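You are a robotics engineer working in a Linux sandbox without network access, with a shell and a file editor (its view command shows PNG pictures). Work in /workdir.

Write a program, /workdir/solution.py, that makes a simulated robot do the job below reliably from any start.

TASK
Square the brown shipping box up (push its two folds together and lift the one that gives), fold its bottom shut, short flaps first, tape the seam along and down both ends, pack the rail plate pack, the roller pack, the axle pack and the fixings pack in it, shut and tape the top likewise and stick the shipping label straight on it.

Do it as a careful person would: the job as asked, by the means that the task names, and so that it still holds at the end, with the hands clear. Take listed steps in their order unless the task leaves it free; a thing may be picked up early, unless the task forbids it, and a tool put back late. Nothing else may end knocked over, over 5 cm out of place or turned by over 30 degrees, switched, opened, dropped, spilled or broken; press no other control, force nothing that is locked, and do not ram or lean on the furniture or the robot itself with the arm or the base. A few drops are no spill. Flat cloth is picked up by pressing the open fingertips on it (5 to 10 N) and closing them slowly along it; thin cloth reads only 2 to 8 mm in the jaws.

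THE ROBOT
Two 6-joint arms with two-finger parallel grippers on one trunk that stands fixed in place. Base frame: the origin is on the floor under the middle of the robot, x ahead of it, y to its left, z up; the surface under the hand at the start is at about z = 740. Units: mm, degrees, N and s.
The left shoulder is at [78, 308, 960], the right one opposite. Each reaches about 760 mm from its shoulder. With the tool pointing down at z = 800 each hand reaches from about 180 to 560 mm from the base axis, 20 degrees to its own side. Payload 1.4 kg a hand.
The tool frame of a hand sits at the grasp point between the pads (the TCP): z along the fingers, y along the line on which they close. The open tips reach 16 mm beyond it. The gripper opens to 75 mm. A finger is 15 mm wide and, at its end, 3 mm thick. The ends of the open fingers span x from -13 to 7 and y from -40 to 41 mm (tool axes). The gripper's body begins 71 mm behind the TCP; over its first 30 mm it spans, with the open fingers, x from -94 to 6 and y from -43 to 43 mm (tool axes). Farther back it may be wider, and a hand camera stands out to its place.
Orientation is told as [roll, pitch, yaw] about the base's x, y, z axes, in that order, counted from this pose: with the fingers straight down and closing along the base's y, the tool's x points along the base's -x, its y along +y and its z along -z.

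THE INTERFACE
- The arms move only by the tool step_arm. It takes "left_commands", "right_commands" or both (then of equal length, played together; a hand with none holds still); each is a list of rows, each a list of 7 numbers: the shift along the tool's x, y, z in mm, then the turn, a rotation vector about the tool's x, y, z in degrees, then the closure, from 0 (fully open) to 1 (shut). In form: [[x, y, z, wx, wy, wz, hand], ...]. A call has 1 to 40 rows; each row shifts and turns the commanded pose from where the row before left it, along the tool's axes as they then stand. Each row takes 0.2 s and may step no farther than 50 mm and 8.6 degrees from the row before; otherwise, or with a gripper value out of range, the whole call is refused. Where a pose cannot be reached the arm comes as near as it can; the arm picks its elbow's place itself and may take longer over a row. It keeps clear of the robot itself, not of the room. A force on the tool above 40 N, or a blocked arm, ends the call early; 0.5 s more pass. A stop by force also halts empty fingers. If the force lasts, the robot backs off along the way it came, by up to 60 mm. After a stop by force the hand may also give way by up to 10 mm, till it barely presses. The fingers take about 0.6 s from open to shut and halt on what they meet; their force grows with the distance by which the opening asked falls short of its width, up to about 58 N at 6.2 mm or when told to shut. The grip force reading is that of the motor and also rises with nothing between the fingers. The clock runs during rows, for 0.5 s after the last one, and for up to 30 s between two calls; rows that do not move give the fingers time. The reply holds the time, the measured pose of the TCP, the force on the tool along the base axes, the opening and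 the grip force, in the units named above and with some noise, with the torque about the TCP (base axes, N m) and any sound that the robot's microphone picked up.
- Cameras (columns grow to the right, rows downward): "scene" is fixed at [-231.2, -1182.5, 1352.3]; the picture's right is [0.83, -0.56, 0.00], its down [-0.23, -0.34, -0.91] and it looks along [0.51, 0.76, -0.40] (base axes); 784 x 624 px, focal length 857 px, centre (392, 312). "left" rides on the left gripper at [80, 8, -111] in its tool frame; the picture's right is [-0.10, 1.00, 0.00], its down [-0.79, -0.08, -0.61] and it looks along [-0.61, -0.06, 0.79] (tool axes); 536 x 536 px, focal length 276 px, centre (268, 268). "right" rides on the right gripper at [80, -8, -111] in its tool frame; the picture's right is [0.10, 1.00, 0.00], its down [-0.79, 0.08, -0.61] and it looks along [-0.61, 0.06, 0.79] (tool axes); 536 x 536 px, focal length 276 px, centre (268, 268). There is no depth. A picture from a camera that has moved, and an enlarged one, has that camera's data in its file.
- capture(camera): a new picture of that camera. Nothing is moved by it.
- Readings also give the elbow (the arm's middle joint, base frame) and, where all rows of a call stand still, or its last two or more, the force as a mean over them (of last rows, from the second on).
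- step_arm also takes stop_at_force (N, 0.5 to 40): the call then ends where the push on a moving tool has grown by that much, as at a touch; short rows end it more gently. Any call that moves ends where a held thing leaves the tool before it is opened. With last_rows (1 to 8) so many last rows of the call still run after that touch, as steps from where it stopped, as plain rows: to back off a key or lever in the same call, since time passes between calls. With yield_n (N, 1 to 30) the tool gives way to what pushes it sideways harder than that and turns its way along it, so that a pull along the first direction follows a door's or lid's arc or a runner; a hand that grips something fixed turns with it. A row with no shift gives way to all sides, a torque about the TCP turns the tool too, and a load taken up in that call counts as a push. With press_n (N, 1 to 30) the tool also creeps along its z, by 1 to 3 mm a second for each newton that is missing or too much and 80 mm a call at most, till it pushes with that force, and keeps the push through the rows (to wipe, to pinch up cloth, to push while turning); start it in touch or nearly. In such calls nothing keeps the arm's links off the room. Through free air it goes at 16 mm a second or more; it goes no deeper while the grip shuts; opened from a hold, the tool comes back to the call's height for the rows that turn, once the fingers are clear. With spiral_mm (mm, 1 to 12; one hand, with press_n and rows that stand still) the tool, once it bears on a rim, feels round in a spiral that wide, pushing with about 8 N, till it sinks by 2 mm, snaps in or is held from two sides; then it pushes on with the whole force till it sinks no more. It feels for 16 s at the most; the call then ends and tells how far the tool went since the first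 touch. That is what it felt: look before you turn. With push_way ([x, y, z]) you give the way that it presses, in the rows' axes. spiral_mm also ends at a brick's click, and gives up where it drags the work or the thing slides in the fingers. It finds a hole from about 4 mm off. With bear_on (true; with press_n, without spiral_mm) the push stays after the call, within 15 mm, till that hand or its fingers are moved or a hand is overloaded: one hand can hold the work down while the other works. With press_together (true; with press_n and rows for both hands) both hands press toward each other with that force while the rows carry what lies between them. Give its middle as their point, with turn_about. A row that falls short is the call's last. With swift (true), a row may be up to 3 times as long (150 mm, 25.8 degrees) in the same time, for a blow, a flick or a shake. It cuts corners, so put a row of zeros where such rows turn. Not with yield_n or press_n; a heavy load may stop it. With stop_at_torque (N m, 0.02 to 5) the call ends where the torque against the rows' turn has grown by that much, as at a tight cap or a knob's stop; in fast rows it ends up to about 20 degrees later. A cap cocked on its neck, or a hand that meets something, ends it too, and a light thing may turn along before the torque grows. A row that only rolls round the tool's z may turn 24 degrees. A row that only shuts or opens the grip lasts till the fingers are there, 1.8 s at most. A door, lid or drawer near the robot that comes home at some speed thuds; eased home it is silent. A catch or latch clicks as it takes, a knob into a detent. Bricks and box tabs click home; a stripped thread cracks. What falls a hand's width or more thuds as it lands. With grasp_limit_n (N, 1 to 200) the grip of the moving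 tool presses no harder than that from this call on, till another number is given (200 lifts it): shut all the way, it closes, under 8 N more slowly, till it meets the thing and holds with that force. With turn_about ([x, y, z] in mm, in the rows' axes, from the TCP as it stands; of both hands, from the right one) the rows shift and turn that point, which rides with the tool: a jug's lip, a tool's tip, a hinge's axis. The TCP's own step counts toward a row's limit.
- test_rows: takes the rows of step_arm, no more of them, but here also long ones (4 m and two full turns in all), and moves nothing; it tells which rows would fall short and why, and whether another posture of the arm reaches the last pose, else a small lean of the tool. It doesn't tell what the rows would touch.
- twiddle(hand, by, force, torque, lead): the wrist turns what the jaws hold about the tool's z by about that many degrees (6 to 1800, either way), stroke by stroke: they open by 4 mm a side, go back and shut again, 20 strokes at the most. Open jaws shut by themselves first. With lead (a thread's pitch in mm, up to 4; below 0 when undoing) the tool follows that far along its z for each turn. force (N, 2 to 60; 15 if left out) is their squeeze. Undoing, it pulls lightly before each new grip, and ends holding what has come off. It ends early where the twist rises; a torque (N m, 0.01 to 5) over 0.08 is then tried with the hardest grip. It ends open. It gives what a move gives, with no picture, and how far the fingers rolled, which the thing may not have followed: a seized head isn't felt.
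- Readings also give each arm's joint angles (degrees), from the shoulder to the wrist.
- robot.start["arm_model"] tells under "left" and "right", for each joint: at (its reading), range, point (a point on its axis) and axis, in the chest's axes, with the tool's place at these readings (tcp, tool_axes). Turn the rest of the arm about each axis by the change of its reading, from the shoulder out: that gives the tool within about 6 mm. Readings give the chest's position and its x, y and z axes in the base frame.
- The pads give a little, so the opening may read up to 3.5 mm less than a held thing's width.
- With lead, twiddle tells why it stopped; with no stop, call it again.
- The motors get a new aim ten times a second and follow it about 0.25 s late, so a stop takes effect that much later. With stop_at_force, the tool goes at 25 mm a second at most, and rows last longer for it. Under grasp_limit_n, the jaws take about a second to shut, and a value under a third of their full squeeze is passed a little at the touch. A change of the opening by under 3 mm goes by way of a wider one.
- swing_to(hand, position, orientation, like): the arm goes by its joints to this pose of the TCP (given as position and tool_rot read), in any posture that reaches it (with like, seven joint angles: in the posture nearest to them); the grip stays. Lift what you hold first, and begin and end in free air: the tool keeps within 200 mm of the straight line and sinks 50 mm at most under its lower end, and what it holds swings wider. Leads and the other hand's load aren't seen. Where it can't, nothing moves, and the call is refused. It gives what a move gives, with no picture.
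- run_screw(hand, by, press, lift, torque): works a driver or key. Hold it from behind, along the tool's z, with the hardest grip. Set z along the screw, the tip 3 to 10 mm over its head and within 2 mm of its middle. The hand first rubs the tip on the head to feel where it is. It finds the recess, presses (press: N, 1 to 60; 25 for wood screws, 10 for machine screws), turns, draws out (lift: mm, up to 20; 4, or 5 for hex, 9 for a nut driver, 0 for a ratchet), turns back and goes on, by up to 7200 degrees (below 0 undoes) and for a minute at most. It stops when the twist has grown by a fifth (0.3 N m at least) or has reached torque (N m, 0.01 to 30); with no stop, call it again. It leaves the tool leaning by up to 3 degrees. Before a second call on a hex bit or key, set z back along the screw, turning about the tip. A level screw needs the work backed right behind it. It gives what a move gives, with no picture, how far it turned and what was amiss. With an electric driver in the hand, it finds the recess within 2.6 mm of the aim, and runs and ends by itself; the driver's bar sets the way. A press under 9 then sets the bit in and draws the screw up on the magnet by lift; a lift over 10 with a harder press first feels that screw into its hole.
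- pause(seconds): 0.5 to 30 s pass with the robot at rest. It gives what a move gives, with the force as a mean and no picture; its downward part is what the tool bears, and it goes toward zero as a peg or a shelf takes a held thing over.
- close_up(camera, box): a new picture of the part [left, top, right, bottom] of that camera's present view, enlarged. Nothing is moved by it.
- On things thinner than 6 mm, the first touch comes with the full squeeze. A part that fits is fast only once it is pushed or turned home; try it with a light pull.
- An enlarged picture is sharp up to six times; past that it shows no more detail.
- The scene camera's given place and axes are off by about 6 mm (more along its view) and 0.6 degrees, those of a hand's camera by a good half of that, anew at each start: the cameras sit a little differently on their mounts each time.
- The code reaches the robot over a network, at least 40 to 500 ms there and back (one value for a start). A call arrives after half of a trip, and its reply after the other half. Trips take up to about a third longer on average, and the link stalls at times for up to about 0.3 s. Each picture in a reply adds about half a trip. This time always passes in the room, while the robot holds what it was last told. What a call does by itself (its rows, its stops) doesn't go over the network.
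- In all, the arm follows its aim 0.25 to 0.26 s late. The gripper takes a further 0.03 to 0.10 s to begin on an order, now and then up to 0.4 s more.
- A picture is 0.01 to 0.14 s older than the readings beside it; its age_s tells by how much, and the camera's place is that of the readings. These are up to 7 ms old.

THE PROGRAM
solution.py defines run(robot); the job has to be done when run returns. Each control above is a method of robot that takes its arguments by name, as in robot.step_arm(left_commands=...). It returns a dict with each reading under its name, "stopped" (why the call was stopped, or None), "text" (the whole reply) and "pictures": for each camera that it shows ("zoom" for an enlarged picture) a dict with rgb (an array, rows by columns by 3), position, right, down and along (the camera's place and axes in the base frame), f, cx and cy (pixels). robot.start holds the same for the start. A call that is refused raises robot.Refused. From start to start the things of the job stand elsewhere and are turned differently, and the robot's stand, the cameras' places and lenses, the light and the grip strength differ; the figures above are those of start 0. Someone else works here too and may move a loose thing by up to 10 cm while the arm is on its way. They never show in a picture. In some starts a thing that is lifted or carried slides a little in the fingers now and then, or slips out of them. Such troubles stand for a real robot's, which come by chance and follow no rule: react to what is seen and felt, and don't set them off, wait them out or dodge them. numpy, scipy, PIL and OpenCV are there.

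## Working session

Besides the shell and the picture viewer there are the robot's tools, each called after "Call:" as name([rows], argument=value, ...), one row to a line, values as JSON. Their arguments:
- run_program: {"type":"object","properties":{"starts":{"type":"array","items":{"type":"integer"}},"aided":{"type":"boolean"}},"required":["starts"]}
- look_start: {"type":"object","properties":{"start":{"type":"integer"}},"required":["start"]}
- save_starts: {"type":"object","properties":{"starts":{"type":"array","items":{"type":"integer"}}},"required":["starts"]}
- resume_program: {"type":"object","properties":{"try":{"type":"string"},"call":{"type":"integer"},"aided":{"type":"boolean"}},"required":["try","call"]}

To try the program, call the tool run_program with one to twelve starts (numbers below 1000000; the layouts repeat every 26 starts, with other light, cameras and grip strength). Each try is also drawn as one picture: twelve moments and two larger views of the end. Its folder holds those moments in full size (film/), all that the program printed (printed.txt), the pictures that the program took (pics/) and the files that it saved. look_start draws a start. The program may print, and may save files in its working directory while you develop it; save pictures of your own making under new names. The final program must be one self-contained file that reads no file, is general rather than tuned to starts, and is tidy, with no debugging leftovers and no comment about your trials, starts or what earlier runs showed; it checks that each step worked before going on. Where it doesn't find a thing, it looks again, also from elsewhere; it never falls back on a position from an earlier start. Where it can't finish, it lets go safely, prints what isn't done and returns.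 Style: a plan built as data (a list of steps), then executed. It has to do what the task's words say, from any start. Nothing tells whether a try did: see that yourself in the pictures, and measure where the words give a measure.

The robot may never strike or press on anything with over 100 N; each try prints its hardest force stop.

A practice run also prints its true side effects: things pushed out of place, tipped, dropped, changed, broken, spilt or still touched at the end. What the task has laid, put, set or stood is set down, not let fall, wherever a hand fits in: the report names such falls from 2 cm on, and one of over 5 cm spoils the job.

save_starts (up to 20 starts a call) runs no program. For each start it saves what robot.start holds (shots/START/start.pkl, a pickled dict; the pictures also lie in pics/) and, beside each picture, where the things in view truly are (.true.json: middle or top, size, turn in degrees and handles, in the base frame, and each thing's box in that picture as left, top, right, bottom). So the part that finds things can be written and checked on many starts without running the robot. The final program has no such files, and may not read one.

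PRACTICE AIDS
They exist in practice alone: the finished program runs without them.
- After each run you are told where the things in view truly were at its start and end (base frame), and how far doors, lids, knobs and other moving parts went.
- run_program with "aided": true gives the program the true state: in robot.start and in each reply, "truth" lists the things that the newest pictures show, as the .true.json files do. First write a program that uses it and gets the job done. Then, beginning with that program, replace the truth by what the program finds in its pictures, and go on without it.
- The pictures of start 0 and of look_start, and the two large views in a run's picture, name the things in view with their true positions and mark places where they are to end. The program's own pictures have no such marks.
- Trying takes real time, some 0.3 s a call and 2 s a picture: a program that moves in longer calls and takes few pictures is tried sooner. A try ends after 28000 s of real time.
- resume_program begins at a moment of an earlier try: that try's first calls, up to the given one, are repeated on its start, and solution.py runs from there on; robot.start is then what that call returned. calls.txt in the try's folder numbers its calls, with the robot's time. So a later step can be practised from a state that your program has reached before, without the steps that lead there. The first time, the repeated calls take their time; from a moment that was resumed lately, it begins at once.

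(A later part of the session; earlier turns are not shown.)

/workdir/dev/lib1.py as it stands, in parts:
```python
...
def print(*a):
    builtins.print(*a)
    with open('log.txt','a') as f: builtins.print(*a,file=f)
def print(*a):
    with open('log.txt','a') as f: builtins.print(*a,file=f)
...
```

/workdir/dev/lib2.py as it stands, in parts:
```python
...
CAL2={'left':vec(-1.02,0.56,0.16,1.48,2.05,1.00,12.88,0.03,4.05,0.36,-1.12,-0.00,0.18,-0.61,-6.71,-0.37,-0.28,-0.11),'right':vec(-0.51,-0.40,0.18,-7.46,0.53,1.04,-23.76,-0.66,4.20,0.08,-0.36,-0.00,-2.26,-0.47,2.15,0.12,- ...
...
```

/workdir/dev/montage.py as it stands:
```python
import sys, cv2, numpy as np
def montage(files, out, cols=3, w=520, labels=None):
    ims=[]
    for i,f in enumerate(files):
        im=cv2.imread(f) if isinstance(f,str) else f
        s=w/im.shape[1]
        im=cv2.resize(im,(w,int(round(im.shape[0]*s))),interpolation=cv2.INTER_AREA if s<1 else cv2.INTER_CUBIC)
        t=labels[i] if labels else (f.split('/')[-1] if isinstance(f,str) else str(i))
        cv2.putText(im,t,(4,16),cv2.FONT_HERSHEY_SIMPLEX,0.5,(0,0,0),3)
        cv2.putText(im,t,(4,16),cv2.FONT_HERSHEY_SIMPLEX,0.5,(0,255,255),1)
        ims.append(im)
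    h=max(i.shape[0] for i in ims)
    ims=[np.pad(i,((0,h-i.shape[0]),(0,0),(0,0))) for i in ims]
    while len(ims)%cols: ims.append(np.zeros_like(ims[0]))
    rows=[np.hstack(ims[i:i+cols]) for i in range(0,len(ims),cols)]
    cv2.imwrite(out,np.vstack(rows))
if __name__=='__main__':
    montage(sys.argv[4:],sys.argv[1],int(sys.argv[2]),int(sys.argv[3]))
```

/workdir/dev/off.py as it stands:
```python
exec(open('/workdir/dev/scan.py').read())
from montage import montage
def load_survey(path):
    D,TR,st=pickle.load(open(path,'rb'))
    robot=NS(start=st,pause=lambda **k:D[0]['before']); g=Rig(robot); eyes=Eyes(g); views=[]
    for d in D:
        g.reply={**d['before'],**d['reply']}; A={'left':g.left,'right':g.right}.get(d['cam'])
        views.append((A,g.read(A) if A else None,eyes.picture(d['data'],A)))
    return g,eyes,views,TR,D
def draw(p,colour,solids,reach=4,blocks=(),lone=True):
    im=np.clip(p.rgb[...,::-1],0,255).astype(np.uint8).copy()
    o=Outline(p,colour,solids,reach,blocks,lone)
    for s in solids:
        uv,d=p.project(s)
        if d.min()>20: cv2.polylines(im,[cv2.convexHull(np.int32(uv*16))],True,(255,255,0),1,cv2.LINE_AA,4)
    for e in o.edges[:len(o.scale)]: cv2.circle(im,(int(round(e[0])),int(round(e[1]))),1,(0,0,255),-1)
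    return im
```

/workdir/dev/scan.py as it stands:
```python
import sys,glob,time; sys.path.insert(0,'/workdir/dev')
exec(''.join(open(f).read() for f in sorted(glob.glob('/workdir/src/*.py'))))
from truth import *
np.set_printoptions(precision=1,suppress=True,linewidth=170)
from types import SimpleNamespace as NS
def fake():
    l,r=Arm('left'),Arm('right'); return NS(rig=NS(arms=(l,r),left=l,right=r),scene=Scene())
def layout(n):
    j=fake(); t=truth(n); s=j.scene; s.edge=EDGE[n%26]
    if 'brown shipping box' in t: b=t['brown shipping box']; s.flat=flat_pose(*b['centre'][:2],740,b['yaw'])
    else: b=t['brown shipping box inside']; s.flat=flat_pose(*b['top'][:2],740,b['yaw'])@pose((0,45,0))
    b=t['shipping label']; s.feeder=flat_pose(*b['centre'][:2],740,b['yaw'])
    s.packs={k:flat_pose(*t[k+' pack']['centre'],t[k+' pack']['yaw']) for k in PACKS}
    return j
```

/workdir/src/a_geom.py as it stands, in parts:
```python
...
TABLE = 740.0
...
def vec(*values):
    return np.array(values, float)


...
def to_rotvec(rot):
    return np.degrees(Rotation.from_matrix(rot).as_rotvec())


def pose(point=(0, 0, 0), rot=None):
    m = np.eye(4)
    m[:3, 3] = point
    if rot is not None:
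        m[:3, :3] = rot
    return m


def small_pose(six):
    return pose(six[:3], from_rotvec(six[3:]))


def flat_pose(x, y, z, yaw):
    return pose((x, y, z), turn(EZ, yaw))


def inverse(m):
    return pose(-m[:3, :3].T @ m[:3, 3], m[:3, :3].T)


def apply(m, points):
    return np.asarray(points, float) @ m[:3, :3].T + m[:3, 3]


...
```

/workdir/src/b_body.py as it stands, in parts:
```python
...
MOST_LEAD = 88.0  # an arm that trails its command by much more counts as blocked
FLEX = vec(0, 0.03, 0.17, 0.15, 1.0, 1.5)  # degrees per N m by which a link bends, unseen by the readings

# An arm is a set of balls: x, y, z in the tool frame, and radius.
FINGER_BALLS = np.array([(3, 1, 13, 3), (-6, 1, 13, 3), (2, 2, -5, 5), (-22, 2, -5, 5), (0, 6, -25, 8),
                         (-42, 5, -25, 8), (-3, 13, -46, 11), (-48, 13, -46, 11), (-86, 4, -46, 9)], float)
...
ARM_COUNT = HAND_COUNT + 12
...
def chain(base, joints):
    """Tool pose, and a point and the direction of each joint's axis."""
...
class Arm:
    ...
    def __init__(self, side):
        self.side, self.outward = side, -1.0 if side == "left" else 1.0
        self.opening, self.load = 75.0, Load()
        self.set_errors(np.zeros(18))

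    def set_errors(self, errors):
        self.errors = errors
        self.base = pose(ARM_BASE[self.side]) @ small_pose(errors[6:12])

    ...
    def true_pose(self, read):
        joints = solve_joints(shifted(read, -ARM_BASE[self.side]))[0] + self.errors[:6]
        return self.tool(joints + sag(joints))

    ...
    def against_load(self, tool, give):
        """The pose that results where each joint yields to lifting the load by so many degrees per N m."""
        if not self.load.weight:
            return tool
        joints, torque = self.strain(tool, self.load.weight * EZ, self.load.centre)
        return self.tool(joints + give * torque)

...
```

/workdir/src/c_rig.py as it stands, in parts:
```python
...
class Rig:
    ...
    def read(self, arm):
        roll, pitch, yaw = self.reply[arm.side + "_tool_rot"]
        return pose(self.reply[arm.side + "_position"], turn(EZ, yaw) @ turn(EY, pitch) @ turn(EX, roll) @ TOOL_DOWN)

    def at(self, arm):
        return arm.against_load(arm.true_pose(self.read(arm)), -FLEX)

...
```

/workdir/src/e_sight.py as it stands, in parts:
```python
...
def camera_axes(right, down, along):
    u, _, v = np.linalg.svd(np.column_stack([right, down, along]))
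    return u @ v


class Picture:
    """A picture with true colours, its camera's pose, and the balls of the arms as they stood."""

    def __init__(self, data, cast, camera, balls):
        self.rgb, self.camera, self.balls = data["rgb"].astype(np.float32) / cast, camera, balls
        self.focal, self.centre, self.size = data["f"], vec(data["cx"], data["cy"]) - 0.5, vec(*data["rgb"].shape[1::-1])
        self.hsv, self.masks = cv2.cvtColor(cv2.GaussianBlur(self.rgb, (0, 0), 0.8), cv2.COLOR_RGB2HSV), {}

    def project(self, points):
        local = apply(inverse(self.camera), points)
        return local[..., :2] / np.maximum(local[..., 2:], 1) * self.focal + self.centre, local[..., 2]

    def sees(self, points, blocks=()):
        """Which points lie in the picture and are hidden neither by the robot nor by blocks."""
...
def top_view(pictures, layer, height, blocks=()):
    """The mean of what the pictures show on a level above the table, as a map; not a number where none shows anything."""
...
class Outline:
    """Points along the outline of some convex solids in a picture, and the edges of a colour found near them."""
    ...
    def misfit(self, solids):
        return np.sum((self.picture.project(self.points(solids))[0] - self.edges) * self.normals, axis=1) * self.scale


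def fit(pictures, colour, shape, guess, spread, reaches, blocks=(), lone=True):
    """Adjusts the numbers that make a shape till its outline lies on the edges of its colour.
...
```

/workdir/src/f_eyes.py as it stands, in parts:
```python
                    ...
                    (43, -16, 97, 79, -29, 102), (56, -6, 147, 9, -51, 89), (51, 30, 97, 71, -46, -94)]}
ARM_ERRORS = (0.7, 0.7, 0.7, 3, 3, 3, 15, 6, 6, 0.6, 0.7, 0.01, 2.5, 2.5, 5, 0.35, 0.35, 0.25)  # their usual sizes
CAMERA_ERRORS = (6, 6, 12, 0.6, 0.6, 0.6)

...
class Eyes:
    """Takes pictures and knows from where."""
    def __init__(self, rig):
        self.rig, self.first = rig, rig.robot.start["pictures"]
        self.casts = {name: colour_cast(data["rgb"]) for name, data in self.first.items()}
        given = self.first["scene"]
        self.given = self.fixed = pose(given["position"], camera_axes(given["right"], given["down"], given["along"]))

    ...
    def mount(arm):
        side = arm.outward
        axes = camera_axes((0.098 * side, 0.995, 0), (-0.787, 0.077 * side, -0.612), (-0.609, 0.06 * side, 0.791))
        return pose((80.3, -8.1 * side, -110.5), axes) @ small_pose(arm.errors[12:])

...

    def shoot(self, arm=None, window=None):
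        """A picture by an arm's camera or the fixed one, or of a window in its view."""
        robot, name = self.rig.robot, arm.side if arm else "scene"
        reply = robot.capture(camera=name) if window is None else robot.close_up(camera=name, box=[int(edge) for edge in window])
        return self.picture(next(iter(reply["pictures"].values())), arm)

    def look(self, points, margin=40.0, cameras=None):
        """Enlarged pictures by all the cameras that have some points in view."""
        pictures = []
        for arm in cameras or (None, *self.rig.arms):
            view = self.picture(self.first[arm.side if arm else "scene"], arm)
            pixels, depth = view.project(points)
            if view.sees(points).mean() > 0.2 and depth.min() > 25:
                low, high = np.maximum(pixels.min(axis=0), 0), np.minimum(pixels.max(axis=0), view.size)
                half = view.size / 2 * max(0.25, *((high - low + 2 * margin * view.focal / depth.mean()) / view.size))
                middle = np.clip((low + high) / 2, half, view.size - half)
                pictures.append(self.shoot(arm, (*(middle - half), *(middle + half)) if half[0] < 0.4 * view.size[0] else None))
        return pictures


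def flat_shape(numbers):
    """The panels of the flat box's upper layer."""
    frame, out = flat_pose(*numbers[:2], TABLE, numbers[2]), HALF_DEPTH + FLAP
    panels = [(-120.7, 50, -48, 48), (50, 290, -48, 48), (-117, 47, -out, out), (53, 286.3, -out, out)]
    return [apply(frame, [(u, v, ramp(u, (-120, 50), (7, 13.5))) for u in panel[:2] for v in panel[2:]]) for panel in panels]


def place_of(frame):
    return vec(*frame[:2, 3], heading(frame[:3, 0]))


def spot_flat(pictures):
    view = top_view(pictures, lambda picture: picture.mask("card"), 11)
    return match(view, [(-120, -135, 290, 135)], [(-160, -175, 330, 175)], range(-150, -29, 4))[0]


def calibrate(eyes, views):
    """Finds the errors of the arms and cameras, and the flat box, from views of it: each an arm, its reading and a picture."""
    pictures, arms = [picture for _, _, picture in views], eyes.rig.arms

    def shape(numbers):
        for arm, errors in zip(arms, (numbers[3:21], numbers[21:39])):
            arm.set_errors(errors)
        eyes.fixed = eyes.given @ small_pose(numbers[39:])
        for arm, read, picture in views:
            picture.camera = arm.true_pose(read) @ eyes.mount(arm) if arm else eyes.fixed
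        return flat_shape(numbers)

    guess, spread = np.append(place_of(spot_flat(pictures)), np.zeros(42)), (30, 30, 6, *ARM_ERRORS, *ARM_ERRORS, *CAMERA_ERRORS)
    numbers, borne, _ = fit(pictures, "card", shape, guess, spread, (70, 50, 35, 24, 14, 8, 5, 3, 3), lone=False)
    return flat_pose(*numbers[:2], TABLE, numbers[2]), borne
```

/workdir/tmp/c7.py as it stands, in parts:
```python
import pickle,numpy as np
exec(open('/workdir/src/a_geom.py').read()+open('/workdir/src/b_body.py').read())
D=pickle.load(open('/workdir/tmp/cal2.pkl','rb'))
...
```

View /workdir/start0/pics/000_scene.png

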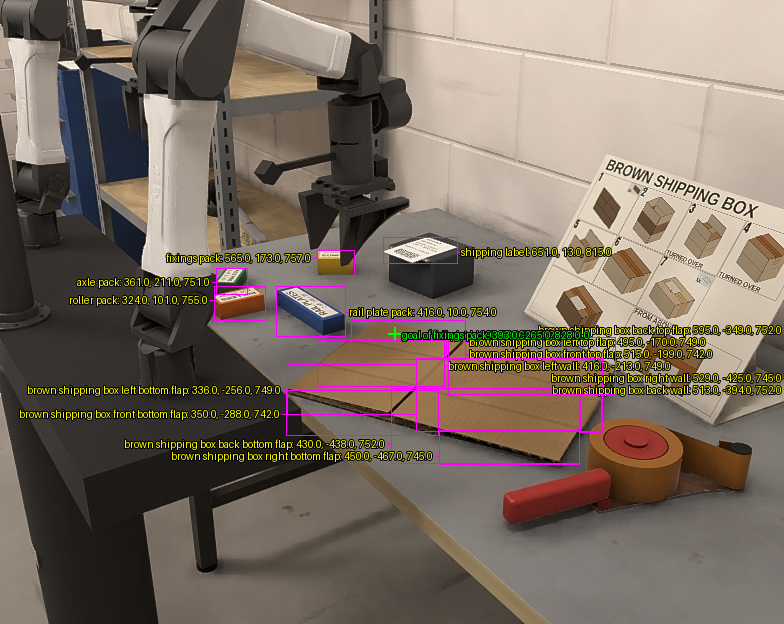

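```bash
cd /workdir && cat > tmp/t1.py <<'E'
exec(open('/workdir/dev/off.py').read())
np.set_printoptions(precision=2)
for n in (12,23):
    g,eyes,views,TR,D=load_survey(f'runs/056_start{n}/survey.pkl')
    print({k:v for k,v in D[2]['data'].items() if k!='rgb'}, D[2]['reply'].keys())
    for (A,r,p),d in zip(views,D):
        if A:
            x=d['data']; C=pose(x['position'],camera_axes(x['right'],x['down'],x['along']))
            E=inverse(r@eyes.mount(A))@C
            print(A.side,E[:3,3],to_rotvec(E[:3,:3]),x.get('age_s'))
E
python3 tmp/t1.py
```

```text
{'position': array([ 244.4, -138.9, 1039.1]), 'right': array([-0.2 ,  0.89, -0.4 ]), 'down': array([0.72, 0.41, 0.56]), 'along': array([ 0.67, -0.18, -0.72]), 'f': 276.5, 'cx': 268.0, 'cy': 268.0, 'age_s': 0.027} dict_keys(['stopped', 'text', 'taken'])
left [ 0.57 -0.42 -0.52] [ 0.08 -0.02 -0.05] 0.033
left [ 0.59 -0.14 -0.54] [ 0.    0.1  -0.06] 0.027
left [ 0.05  0.06 -0.98] [ 0.01  0.07 -0.03] 0.031
left [-0.23 -0.15 -0.67] [ 0.04  0.03 -0.08] 0.02
left [-0.82  0.56 -0.64] [ 0.02  0.04 -0.04] 0.015
left [-1.13  0.4  -0.19] [-0.05  0.03 -0.11] 0.037
left [-0.88  0.46 -0.33] [-0.    0.06 -0.06] 0.036
right [ 0.33 -0.37  0.09] [ 0.05 -0.04 -0.03] 0.033
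right [-0.13 -0.14  0.37] [0.1  0.01 0.05] 0.035
right [ 0.65 -0.43  0.01] [-0.05 -0.01  0.05] 0.03
right [0.67 0.14 0.46] [-0.08 -0.12 -0.06] 0.036
right [ 0.02 -0.44 -0.04] [ 0.02  0.03 -0.05] 0.017
right [ 0.29 -0.42  0.08] [ 0.04 -0.   -0.  ] 0.014
right [-0.64  0.1  -0.01] [-0.07  0.02 -0.01] 0.031
{'position': array([ 242.3, -138.4, 1039.3]), 'right': array([-0.2,  0.9, -0.4]), 'down': array([0.72, 0.41, 0.56]), 'along': array([ 0.67, -0.18, -0.72]), 'f': 276.5, 'cx': 268.0, 'cy': 268.0, 'age_s': 0.029} dict_keys(['stopped', 'text', 'taken'])
left [ 0.17 -0.27 -0.68] [-0.01  0.07  0.05] 0.02
left [-0.01 -0.9  -1.7 ] [ 0.07 -0.06  0.09] 0.029
left [-0.42  0.03 -0.88] [0.03 0.04 0.01] 0.021
left [-0.65 -0.06 -1.34] [-0.01 -0.04 -0.01] 0.029
left [-0.46  0.93 -0.58] [ 0.02 -0.05 -0.01] 0.038
left [-1.07  0.54 -0.16] [0.01 0.   0.02] 0.022
left [-0.84  0.02 -0.45] [-0.01 -0.05 -0.06] 0.03
right [ 0.78 -0.51  0.19] [-0.01 -0.08  0.03] 0.016
right [ 0.07 -0.38  0.05] [-0.06  0.05  0.02] 0.026
right [ 0.67 -0.36 -0.25] [-0.03 -0.04  0.06] 0.03
right [ 0.92 -0.5   0.6 ] [-0.   -0.15 -0.02] 0.029
right [ 0.37 -0.53  0.15] [-0.02 -0.02 -0.01] 0.032
right [ 0.09 -0.52 -0.02] [-0.02 -0.04  0.04] 0.031
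right [-0.3  -0.21  0.08] [-0.04 -0.05 -0.02] 0.021
```

```bash
cd /workdir && python3 - <<'E'
import re
s=open('src/e_sight.py').read()
s=s.replace('''    """A picture with true colours, its camera's pose, and the balls of the arms as they stood."""

    def __init__(self, data, cast, camera, balls):
        self.rgb, self.camera, self.balls = data["rgb"].astype(np.float32) / cast, camera, balls
''','''    """A picture with true colours, the arm that took it, its camera's given and true pose, and the balls of the arms as they stood."""

    def __init__(self, data, cast, arm, balls):
        self.rgb, self.arm, self.balls = data["rgb"].astype(np.float32) / cast, arm, balls
        self.given = self.camera = pose(data["position"], camera_axes(data["right"], data["down"], data["along"]))
''')
open('src/e_sight.py','w').write(s)
s=open('src/f_eyes.py').read()
a=s.index('        given = self.first["scene"]'); b=s.index('    def shoot')
s=s[:a]+'''        self.errors = np.zeros(6)

    def locate(self, picture):
        """Sets where a picture was truly taken from."""
        arm = picture.arm
        if arm is None:
            picture.camera = picture.given @ small_pose(self.errors)
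        else:
            tool = arm.against_load(arm.true_pose(picture.given @ inverse(MOUNTS[arm.side])), -FLEX)
            picture.camera = tool @ MOUNTS[arm.side] @ small_pose(arm.errors[12:])
        return picture

    def picture(self, data, arm):
        balls = np.vstack([each.shape(self.rig.at(each))[0][:ARM_COUNT] for each in self.rig.arms])
        return self.locate(Picture(data, self.casts[arm.side if arm else "scene"], arm, balls))

'''+s[b:]
s=s.replace('''CAMERA_ERRORS = (''','''MOUNTS = {name: pose((80.3, -8.1 * side, -110.5), camera_axes((0.098 * side, 0.995, 0), (-0.787, 0.077 * side, -0.612), (-0.609, 0.06 * side, 0.791)))
          for name, side in (("left", -1), ("right", 1))}
CAMERA_ERRORS = (''')
s=s.replace('''            pixels, depth = view.project(points)
''','''            if arm:
                view.camera = self.rig.at(arm) @ MOUNTS[arm.side]
            pixels, depth = view.project(points)
''')
a=s.index('def calibrate'); 
s=s[:a]+'''def calibrate(eyes, pictures):
    """Finds the errors of the arms and cameras, and the flat box, from many pictures of it."""

    def shape(numbers):
        for arm, errors in zip(eyes.rig.arms, (numbers[3:21], numbers[21:39])):
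            arm.set_errors(errors)
        eyes.errors = numbers[39:]
        for picture in pictures:
            eyes.locate(picture)
        return flat_shape(numbers)

    guess, spread = np.append(place_of(spot_flat(pictures)), np.zeros(42)), (30, 30, 6, *ARM_ERRORS, *ARM_ERRORS, *CAMERA_ERRORS)
    numbers, borne, _ = fit(pictures, "card", shape, guess, spread, (70, 50, 35, 24, 14, 8, 5, 3, 3), lone=False)
    return flat_pose(*numbers[:2], TABLE, numbers[2]), borne


'''
open('src/f_eyes.py','w').write(s)
s=open('dev/off.py').read()
s=s.replace("views.append((A,g.read(A) if A else None,eyes.picture(d['data'],A)))","views.append(eyes.picture(d['data'],A))")
open('dev/off.py','w').write(s)
E
cat > tmp/t.py <<'E'
exec(open('/workdir/dev/off.py').read())
import warnings; warnings.simplefilter('ignore')
F0=FLEX.copy()
def res(views,S):
    s=''
    for p in views:
        o=Outline(p,'card',S,4,(),False); s+=' %.1f'%(np.median(abs(o.misfit(S))))
    return s
for n in (4,12,15,16,23):
    FLEX[:]=F0
    g,eyes,views,TR,D=load_survey(f'runs/056_start{n}/survey.pkl'); t=time.time()
    b=TR['brown shipping box']; tr=vec(*b['centre'][:2],b['yaw'])
    F,borne=calibrate(eyes,views); print(n,place_of(F)-tr,round(borne,2),res(views,flat_shape(place_of(F))))
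    def shape(x):
        FLEX[:]=F0+x[45:51]
        for arm, errors in zip(g.arms, (x[3:21], x[21:39])): arm.set_errors(errors)
        eyes.errors=x[39:45]
        for p in views: eyes.locate(p)
        return flat_shape(x)
    x0=np.concatenate([tr,np.zeros(48)])
    x,borne,sg=fit(views,'card',shape,x0,(.5,.5,.5,*ARM_ERRORS,*ARM_ERRORS,*CAMERA_ERRORS,.01,.2,.2,.5,1,1),(70,50,35,24,14,8,5,3,3,2),lone=False)
    print('   flex',(100*FLEX).round(),(100*sg[45:]).round(),res(views,flat_shape(x)))
    print('  ',g.left.errors,'\n  ',g.right.errors,'\n  ',eyes.errors)
print(sg)
E
python3 tmp/t.py
```

```text
4 [-7.9  3.5 -0.2] 0.92  0.3 1.6 0.3 0.3 1.0 1.3 0.6 0.8 0.4 1.1 2.1 0.6 0.7 0.6 nan 0.7 0.3
   flex [  0.   9.   1.  86.  63. 182.] [ 1.  2.  3. 11. 22. 92.]  0.3 0.5 0.3 0.3 0.5 0.5 0.3 0.5 0.4 0.4 1.2 0.4 0.9 0.5 nan 0.5 0.4
   [-0.3 -0.3  0.   1.6  0.9  3.7  2.6 -3.8 -5.7 -0.  -1.5 -0.  -0.1  1.2  3.   0.2 -0.1 -0. ] 
   [ 0.  -0.3 -0.5  2.1  1.2 -1.3  6.7 -0.7 -1.4  0.  -0.5  0.   0.1  2.   0.3  0.1 -0.  -0. ] 
   [ 6.   0.7 -5.5  0.2  0.  -0.2]
12 [-10.6   6.1   0.6] 0.95  0.4 0.8 0.5 1.0 0.9 1.9 0.7 0.7 0.5 0.6 1.9 0.7 0.4 0.7 0.5 0.5 0.6
   flex [  0.   8.   2.  78.  57. 111.] [ 1.  1.  3.  9. 19. 91.]  0.6 0.5 0.4 0.9 0.5 0.6 0.8 0.8 0.6 0.5 0.9 0.6 0.6 0.6 0.5 0.4 0.7
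   [-0.5 -0.4  0.6  1.2  3.  -1.6  6.8 -7.7 -1.6 -0.1 -1.  -0.   1.8  1.1 -1.6 -0.   0.  -0. ] 
   [ 0.7 -0.1  0.1 -2.2 -1.1 -2.8 -6.3 -0.4 -0.4  0.3 -0.7  0.  -0.3 -0.2 -1.2 -0.2  0.1  0. ] 
   [-4.3 -5.  23.8 -0.3 -0.  -0.1]
15 [0.  2.7 0.2] 0.9  0.6 1.8 0.6 0.9 1.5 0.5 0.4 1.1 0.6 1.2 1.0 2.0 0.5 0.8 0.7 0.3 0.7
   flex [  0.  10.   1.  65. 125. 181.] [ 1.  1.  3.  9. 17. 92.]  0.6 1.3 0.6 0.5 0.7 0.6 0.5 0.7 0.6 1.0 0.8 1.4 0.6 0.8 0.6 0.4 0.7
   [-0.1 -0.9  0.4 -0.5  0.1  1.9  0.8 -4.7 -1.9  0.1 -1.1 -0.  -1.   0.8  3.7 -0.3  0.1  0.1] 
   [-0.4 -0.8  0.3 -3.4  1.6 -2.6 -9.6 -0.9 -0.5 -0.1 -0.7 -0.  -2.5  4.8 -4.3 -0.2 -0.3 -0.1] 
   [-2.1 -1.8 -1.5  0.3 -0.2  0. ]
16 [-6.2  2.4  0.5] 0.94  0.4 1.0 0.4 0.9 0.7 1.4 0.5 0.7 0.4 1.0 0.9 0.7 0.6 0.8 0.7 0.6 0.5
   flex [  0.  10.  12.  89.  96. 124.] [ 1.  1.  3.  8. 19. 92.]  0.4 0.7 0.3 0.4 0.8 0.6 0.9 0.5 0.4 1.0 0.6 0.6 0.6 0.6 0.4 0.6 0.5
   [-0.3 -0.8  0.3  3.9  1.1  0.2 16.5 -3.7 -1.5  0.2 -1.3 -0.   0.8 -2.8  0.1  0.2  0.  -0. ] 
   [-0.  -0.4 -0.  -1.   0.1 -1.2  0.1  0.9  1.1 -0.  -0.7 -0.   1.8  2.3 -3.8 -0.  -0.1 -0.1] 
   [ 0.8 -2.8  1.6  0.2  0.1 -0. ]
23 [ 2.1 -0.3  0.4] 0.92  0.5 2.8 0.4 0.7 0.9 1.0 0.5 0.6 0.5 1.0 1.0 0.7 0.5 0.5 0.3 0.5 0.5
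   flex [  0.   9.  -2.  95.  76. 174.] [ 1.  1.  4. 10. 22. 93.]  0.5 0.9 0.5 0.4 0.7 0.7 0.8 0.4 0.5 0.7 0.6 0.8 0.5 0.6 0.4 0.6 0.5
   [ 0.  -0.6  0.7 -0.8 -0.  -2.2 -0.5 -2.1  4.4  0.5 -1.4  0.   1.9  0.   8.5  0.4 -0.  -0.1] 
   [-0.1 -0.1  0.4 -0.3 -0.8 -2.8  1.8  3.8 -2.3  0.1 -1.  -0.  -0.1  1.2  0.8 -0.   0.2  0.1] 
   [-3.2 -0.7 -2.3 -0.1  0.  -0.1]
[0.5 0.5 0.2 0.3 0.4 0.3 0.2 0.1 0.3 2.9 1.6 1.7 0.2 0.2 0.  0.8 0.9 0.8 0.1 0.2 0.2 0.3 0.2 0.2 0.1 0.  0.3 1.  1.5 1.2 0.1 0.2 0.  0.8 0.7 0.7 0.1 0.2 0.2 3.3 1.5 1.3
 0.1 0.2 0.1 0.  0.  0.  0.1 0.2 0.9]
```

```bash
cd /workdir && cat > tmp/t.py <<'E'
exec(open('/workdir/dev/off.py').read())
import warnings; warnings.simplefilter('ignore')
F0=vec(0,.09,.05,.85,.85,.85); PLAY=np.zeros(6)
def sag(joints):
    tool, points, axes = chain(np.eye(4), joints)
    masses = [(6, 7, apply(tool, (-38, 0, -95))), (4, 4, points[4]), (3, 6.5, points[3]), (2, 11.5, points[2])]
    total = np.zeros(6)
    for count, weight, at in masses:
        arm = at - points[:count]
        total[:count] += weight * (arm[:, 0] * axes[:count, 1] - arm[:, 1] * axes[:count, 0]) / 1000
    return FLEX * total+PLAY*np.tanh(total/vec(1,.3,.3,.1,.1,.02))
def res(views,S):
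    s=''; A=[]
    for p in views:
        o=Outline(p,'card',S,4,(),False); s+=' %.1f'%(np.median(abs(o.misfit(S)))); A+=list(np.minimum(abs(o.misfit(S)),2))
    return s+' = %.3f'%np.mean(A)
for n in (4,12,15,16,23):
  g,eyes,views,TR,D=load_survey(f'runs/056_start{n}/survey.pkl'); t=time.time()
  for fl,pl in ((.01,.001),(1,.001),(1,1)):
    b=TR['brown shipping box']; tr=vec(*b['centre'][:2],b['yaw'])
    def shape(x):
        FLEX[:]=F0+x[45:51]; PLAY[:]=x[51:57]
        for arm, errors in zip(g.arms, (x[3:21], x[21:39])): arm.set_errors(errors)
        eyes.errors=x[39:45]
        for p in views: eyes.locate(p)
        return flat_shape(x)
    x0=np.concatenate([tr,np.zeros(54)]); x0[[13,31]]=-1
    x,borne,sg=fit(views,'card',shape,x0,(.5,.5,.5,*ARM_ERRORS,*ARM_ERRORS,*CAMERA_ERRORS,*fl*vec(.01,.2,.2,.5,1,1),*pl*np.ones(6)),(50,35,24,14,8,5,3,3,2),lone=False)
    print(n,'flex',(100*FLEX).round(),(100*PLAY).round(),res(views,flat_shape(x)))
E
python3 tmp/t.py
```

```text
4 flex [ 0.  9.  5. 85. 85. 85.] [ 0. -0. -0.  0. -0.  0.]  0.3 0.4 0.3 0.4 0.6 0.3 0.4 0.5 0.4 0.4 1.2 0.4 0.8 0.5 nan 0.5 0.4 = 0.675
4 flex [  0.   9.   0.  95.  71. 128.] [ 0. -0. -0.  0. -0.  0.]  0.3 0.5 0.3 0.3 0.5 0.4 0.3 0.5 0.4 0.4 1.0 0.5 0.8 0.5 nan 0.6 0.4 = 0.673
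4 flex [  0.   8.   2.  74. 125.  82.] [  0. -22.  -0.  17. -15.   6.]  0.3 0.7 0.3 0.3 0.6 0.5 0.4 0.4 0.4 0.5 0.8 0.5 0.8 0.6 nan 0.6 0.4 = 0.678
12 flex [ 0.  9.  5. 85. 85. 85.] [ 0. -0.  0.  0. -0. -0.]  0.6 0.4 0.5 1.0 0.5 0.8 0.7 0.8 0.7 0.4 0.7 0.5 0.6 0.5 0.5 0.4 0.7 = 0.749
12 flex [ 0.  9.  1. 81. 65. 51.] [ 0. -0.  0.  0.  0. -0.]  0.6 0.4 0.4 0.9 0.5 0.6 0.8 0.9 0.6 0.5 0.8 0.5 0.7 0.5 0.5 0.4 0.7 = 0.737
12 flex [ 0.  9.  4. 61. 53. 82.] [  0. -26.  37.  19.  -2. -11.]  0.6 0.6 0.4 0.8 0.5 0.6 0.8 0.8 0.7 0.4 0.6 0.5 0.4 0.5 0.5 0.6 0.7 = 0.721
15 flex [ 0.  9.  5. 85. 85. 85.] [ 0. -0.  0.  0.  0.  0.]  0.6 2.8 0.8 0.6 0.6 0.6 0.7 0.7 0.6 1.0 0.7 1.9 0.5 0.8 0.5 0.4 0.7 = 0.891
15 flex [  0.  10.   0.  71. 136. 120.] [ 0. -0.  0.  0. -0.  0.]  0.6 1.4 0.7 0.5 0.6 0.6 0.6 0.7 0.6 0.9 0.8 1.6 0.6 0.8 0.7 0.4 0.7 = 0.853
15 flex [  0.   9.  -0.  37. 165.  82.] [  0. -61.  63.  50. -15.  16.]  0.6 1.2 0.5 0.5 0.5 0.5 0.5 0.8 0.6 0.6 0.6 1.4 0.4 0.9 0.5 0.8 0.7 = 0.806
16 flex [ 0.  9.  5. 85. 85. 85.] [ 0. -0.  0.  0.  0.  0.]  0.4 0.8 0.3 0.5 0.6 0.8 0.7 0.6 0.5 1.0 0.5 0.7 0.5 0.6 0.4 0.6 0.5 = 0.738
16 flex [  0.  10.  11.  93. 103.  66.] [ 0. -0.  0.  0.  0. -0.]  0.4 0.7 0.3 0.4 0.8 0.6 0.9 0.5 0.5 0.9 0.6 0.5 0.5 0.5 0.4 0.6 0.5 = 0.724
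16 flex [ 0. 11. 12. 82. 80. 76.] [  0. -59.  24.   7.   5.  -5.]  0.4 0.8 0.3 0.4 0.7 0.5 0.9 0.5 0.5 0.9 0.6 0.6 0.6 0.5 0.5 0.6 0.4 = 0.720
23 flex [ 0.  9.  5. 85. 85. 85.] [ 0. -0.  0.  0. -0.  0.]  0.5 1.8 0.5 0.5 0.7 0.5 0.9 0.5 0.5 0.8 0.6 0.7 0.5 0.6 0.4 0.6 0.5 = 0.686
23 flex [  0.  10.  -3. 100.  82. 111.] [ 0. -0.  0.  0.  0.  0.]  0.5 0.9 0.4 0.4 0.7 0.6 0.8 0.5 0.5 0.6 0.5 0.7 0.5 0.6 0.4 0.6 0.5 = 0.677
23 flex [ 0.  9. -5. 90. 32. 86.] [  0. -39.  66.   6.  15.  10.]  0.5 0.4 0.5 0.3 0.9 0.6 0.8 0.4 0.5 0.7 0.4 0.8 0.5 0.7 0.4 0.6 0.5 = 0.673
```

```bash
cd /workdir && sed -i 's/^FLEX = vec(0, 0.03, 0.17, 0.15, 1.0, 1.5)/FLEX = vec(0, 0.09, 0.04, 0.85, 0.85, 0.85)/' src/b_body.py && python3 - <<'E'
s=open('/workdir/src/f_eyes.py').read()
s=s.replace('''    guess, spread = np.append(place_of(spot_flat(pictures)), np.zeros(42)), (30, 30, 6, *ARM_ERRORS, *ARM_ERRORS, *CAMERA_ERRORS)
''','''    guess = (*place_of(spot_flat(pictures)), *USUAL_ERRORS, *USUAL_ERRORS, *np.zeros(6))
    spread = (30, 30, 6, *ARM_ERRORS, *ARM_ERRORS, *CAMERA_ERRORS)
''').replace("ARM_ERRORS = (0.7, 0.7, 0.7, 3, 3, 3, 15, 6, 6, 0.6, 0.7, 0.01,","ARM_ERRORS = (0.5, 0.5, 0.5, 3, 3, 3, 10, 5, 4, 0.4, 0.5, 0.01,")
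open('/workdir/src/f_eyes.py','w').write(s)
s=open('/workdir/src/b_body.py').read()
s=s.replace("\n# An arm is a set of balls","USUAL_ERRORS = vec(0, -0.4, 0.2, *np.zeros(7), -1, *np.zeros(7))\n\n# An arm is a set of balls").replace("self.set_errors(np.zeros(18))","self.set_errors(USUAL_ERRORS)")
open('/workdir/src/b_body.py','w').write(s)
E
cat > tmp/t.py <<'E'
exec(open('/workdir/dev/off.py').read())
import warnings; warnings.simplefilter('ignore')
ims=[]
for n in (4,12,15,16,23):
    g,eyes,views,TR,D=load_survey(f'runs/056_start{n}/survey.pkl'); t=time.time()
    b=TR['brown shipping box']; tr=vec(*b['centre'][:2],b['yaw'])
    F,borne=calibrate(eyes,views); print(n,place_of(F)-tr,round(borne,2))
    pickle.dump(([a.errors for a in g.arms],eyes.errors,F),open(f'tmp/cal{n}.pkl','wb'))
    im=np.dstack([top_view(views,lambda p:p.rgb[...,k].copy(),0) for k in (2,1,0)])
    ims.append(cv2.resize(np.uint8(np.clip(np.nan_to_num(im),0,255))[::-1],None,fx=2,fy=2))
    if n==16: montage([np.uint8(np.clip(p.rgb[...,::-1],0,255)).copy() for p in views[:16]],'tmp/m2.png',4,440)
montage(ims,'tmp/m1.png',5,400)
E
python3 tmp/t.py
```

```text
4 [-5.9  3.6 -0.2] 0.95
12 [-6.3  5.7  0.6] 0.97
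15 [2.6 4.  0.3] 0.91
16 [-5.7  2.2  0.4] 0.95
23 [ 1.2 -0.2  0.5] 0.95
```

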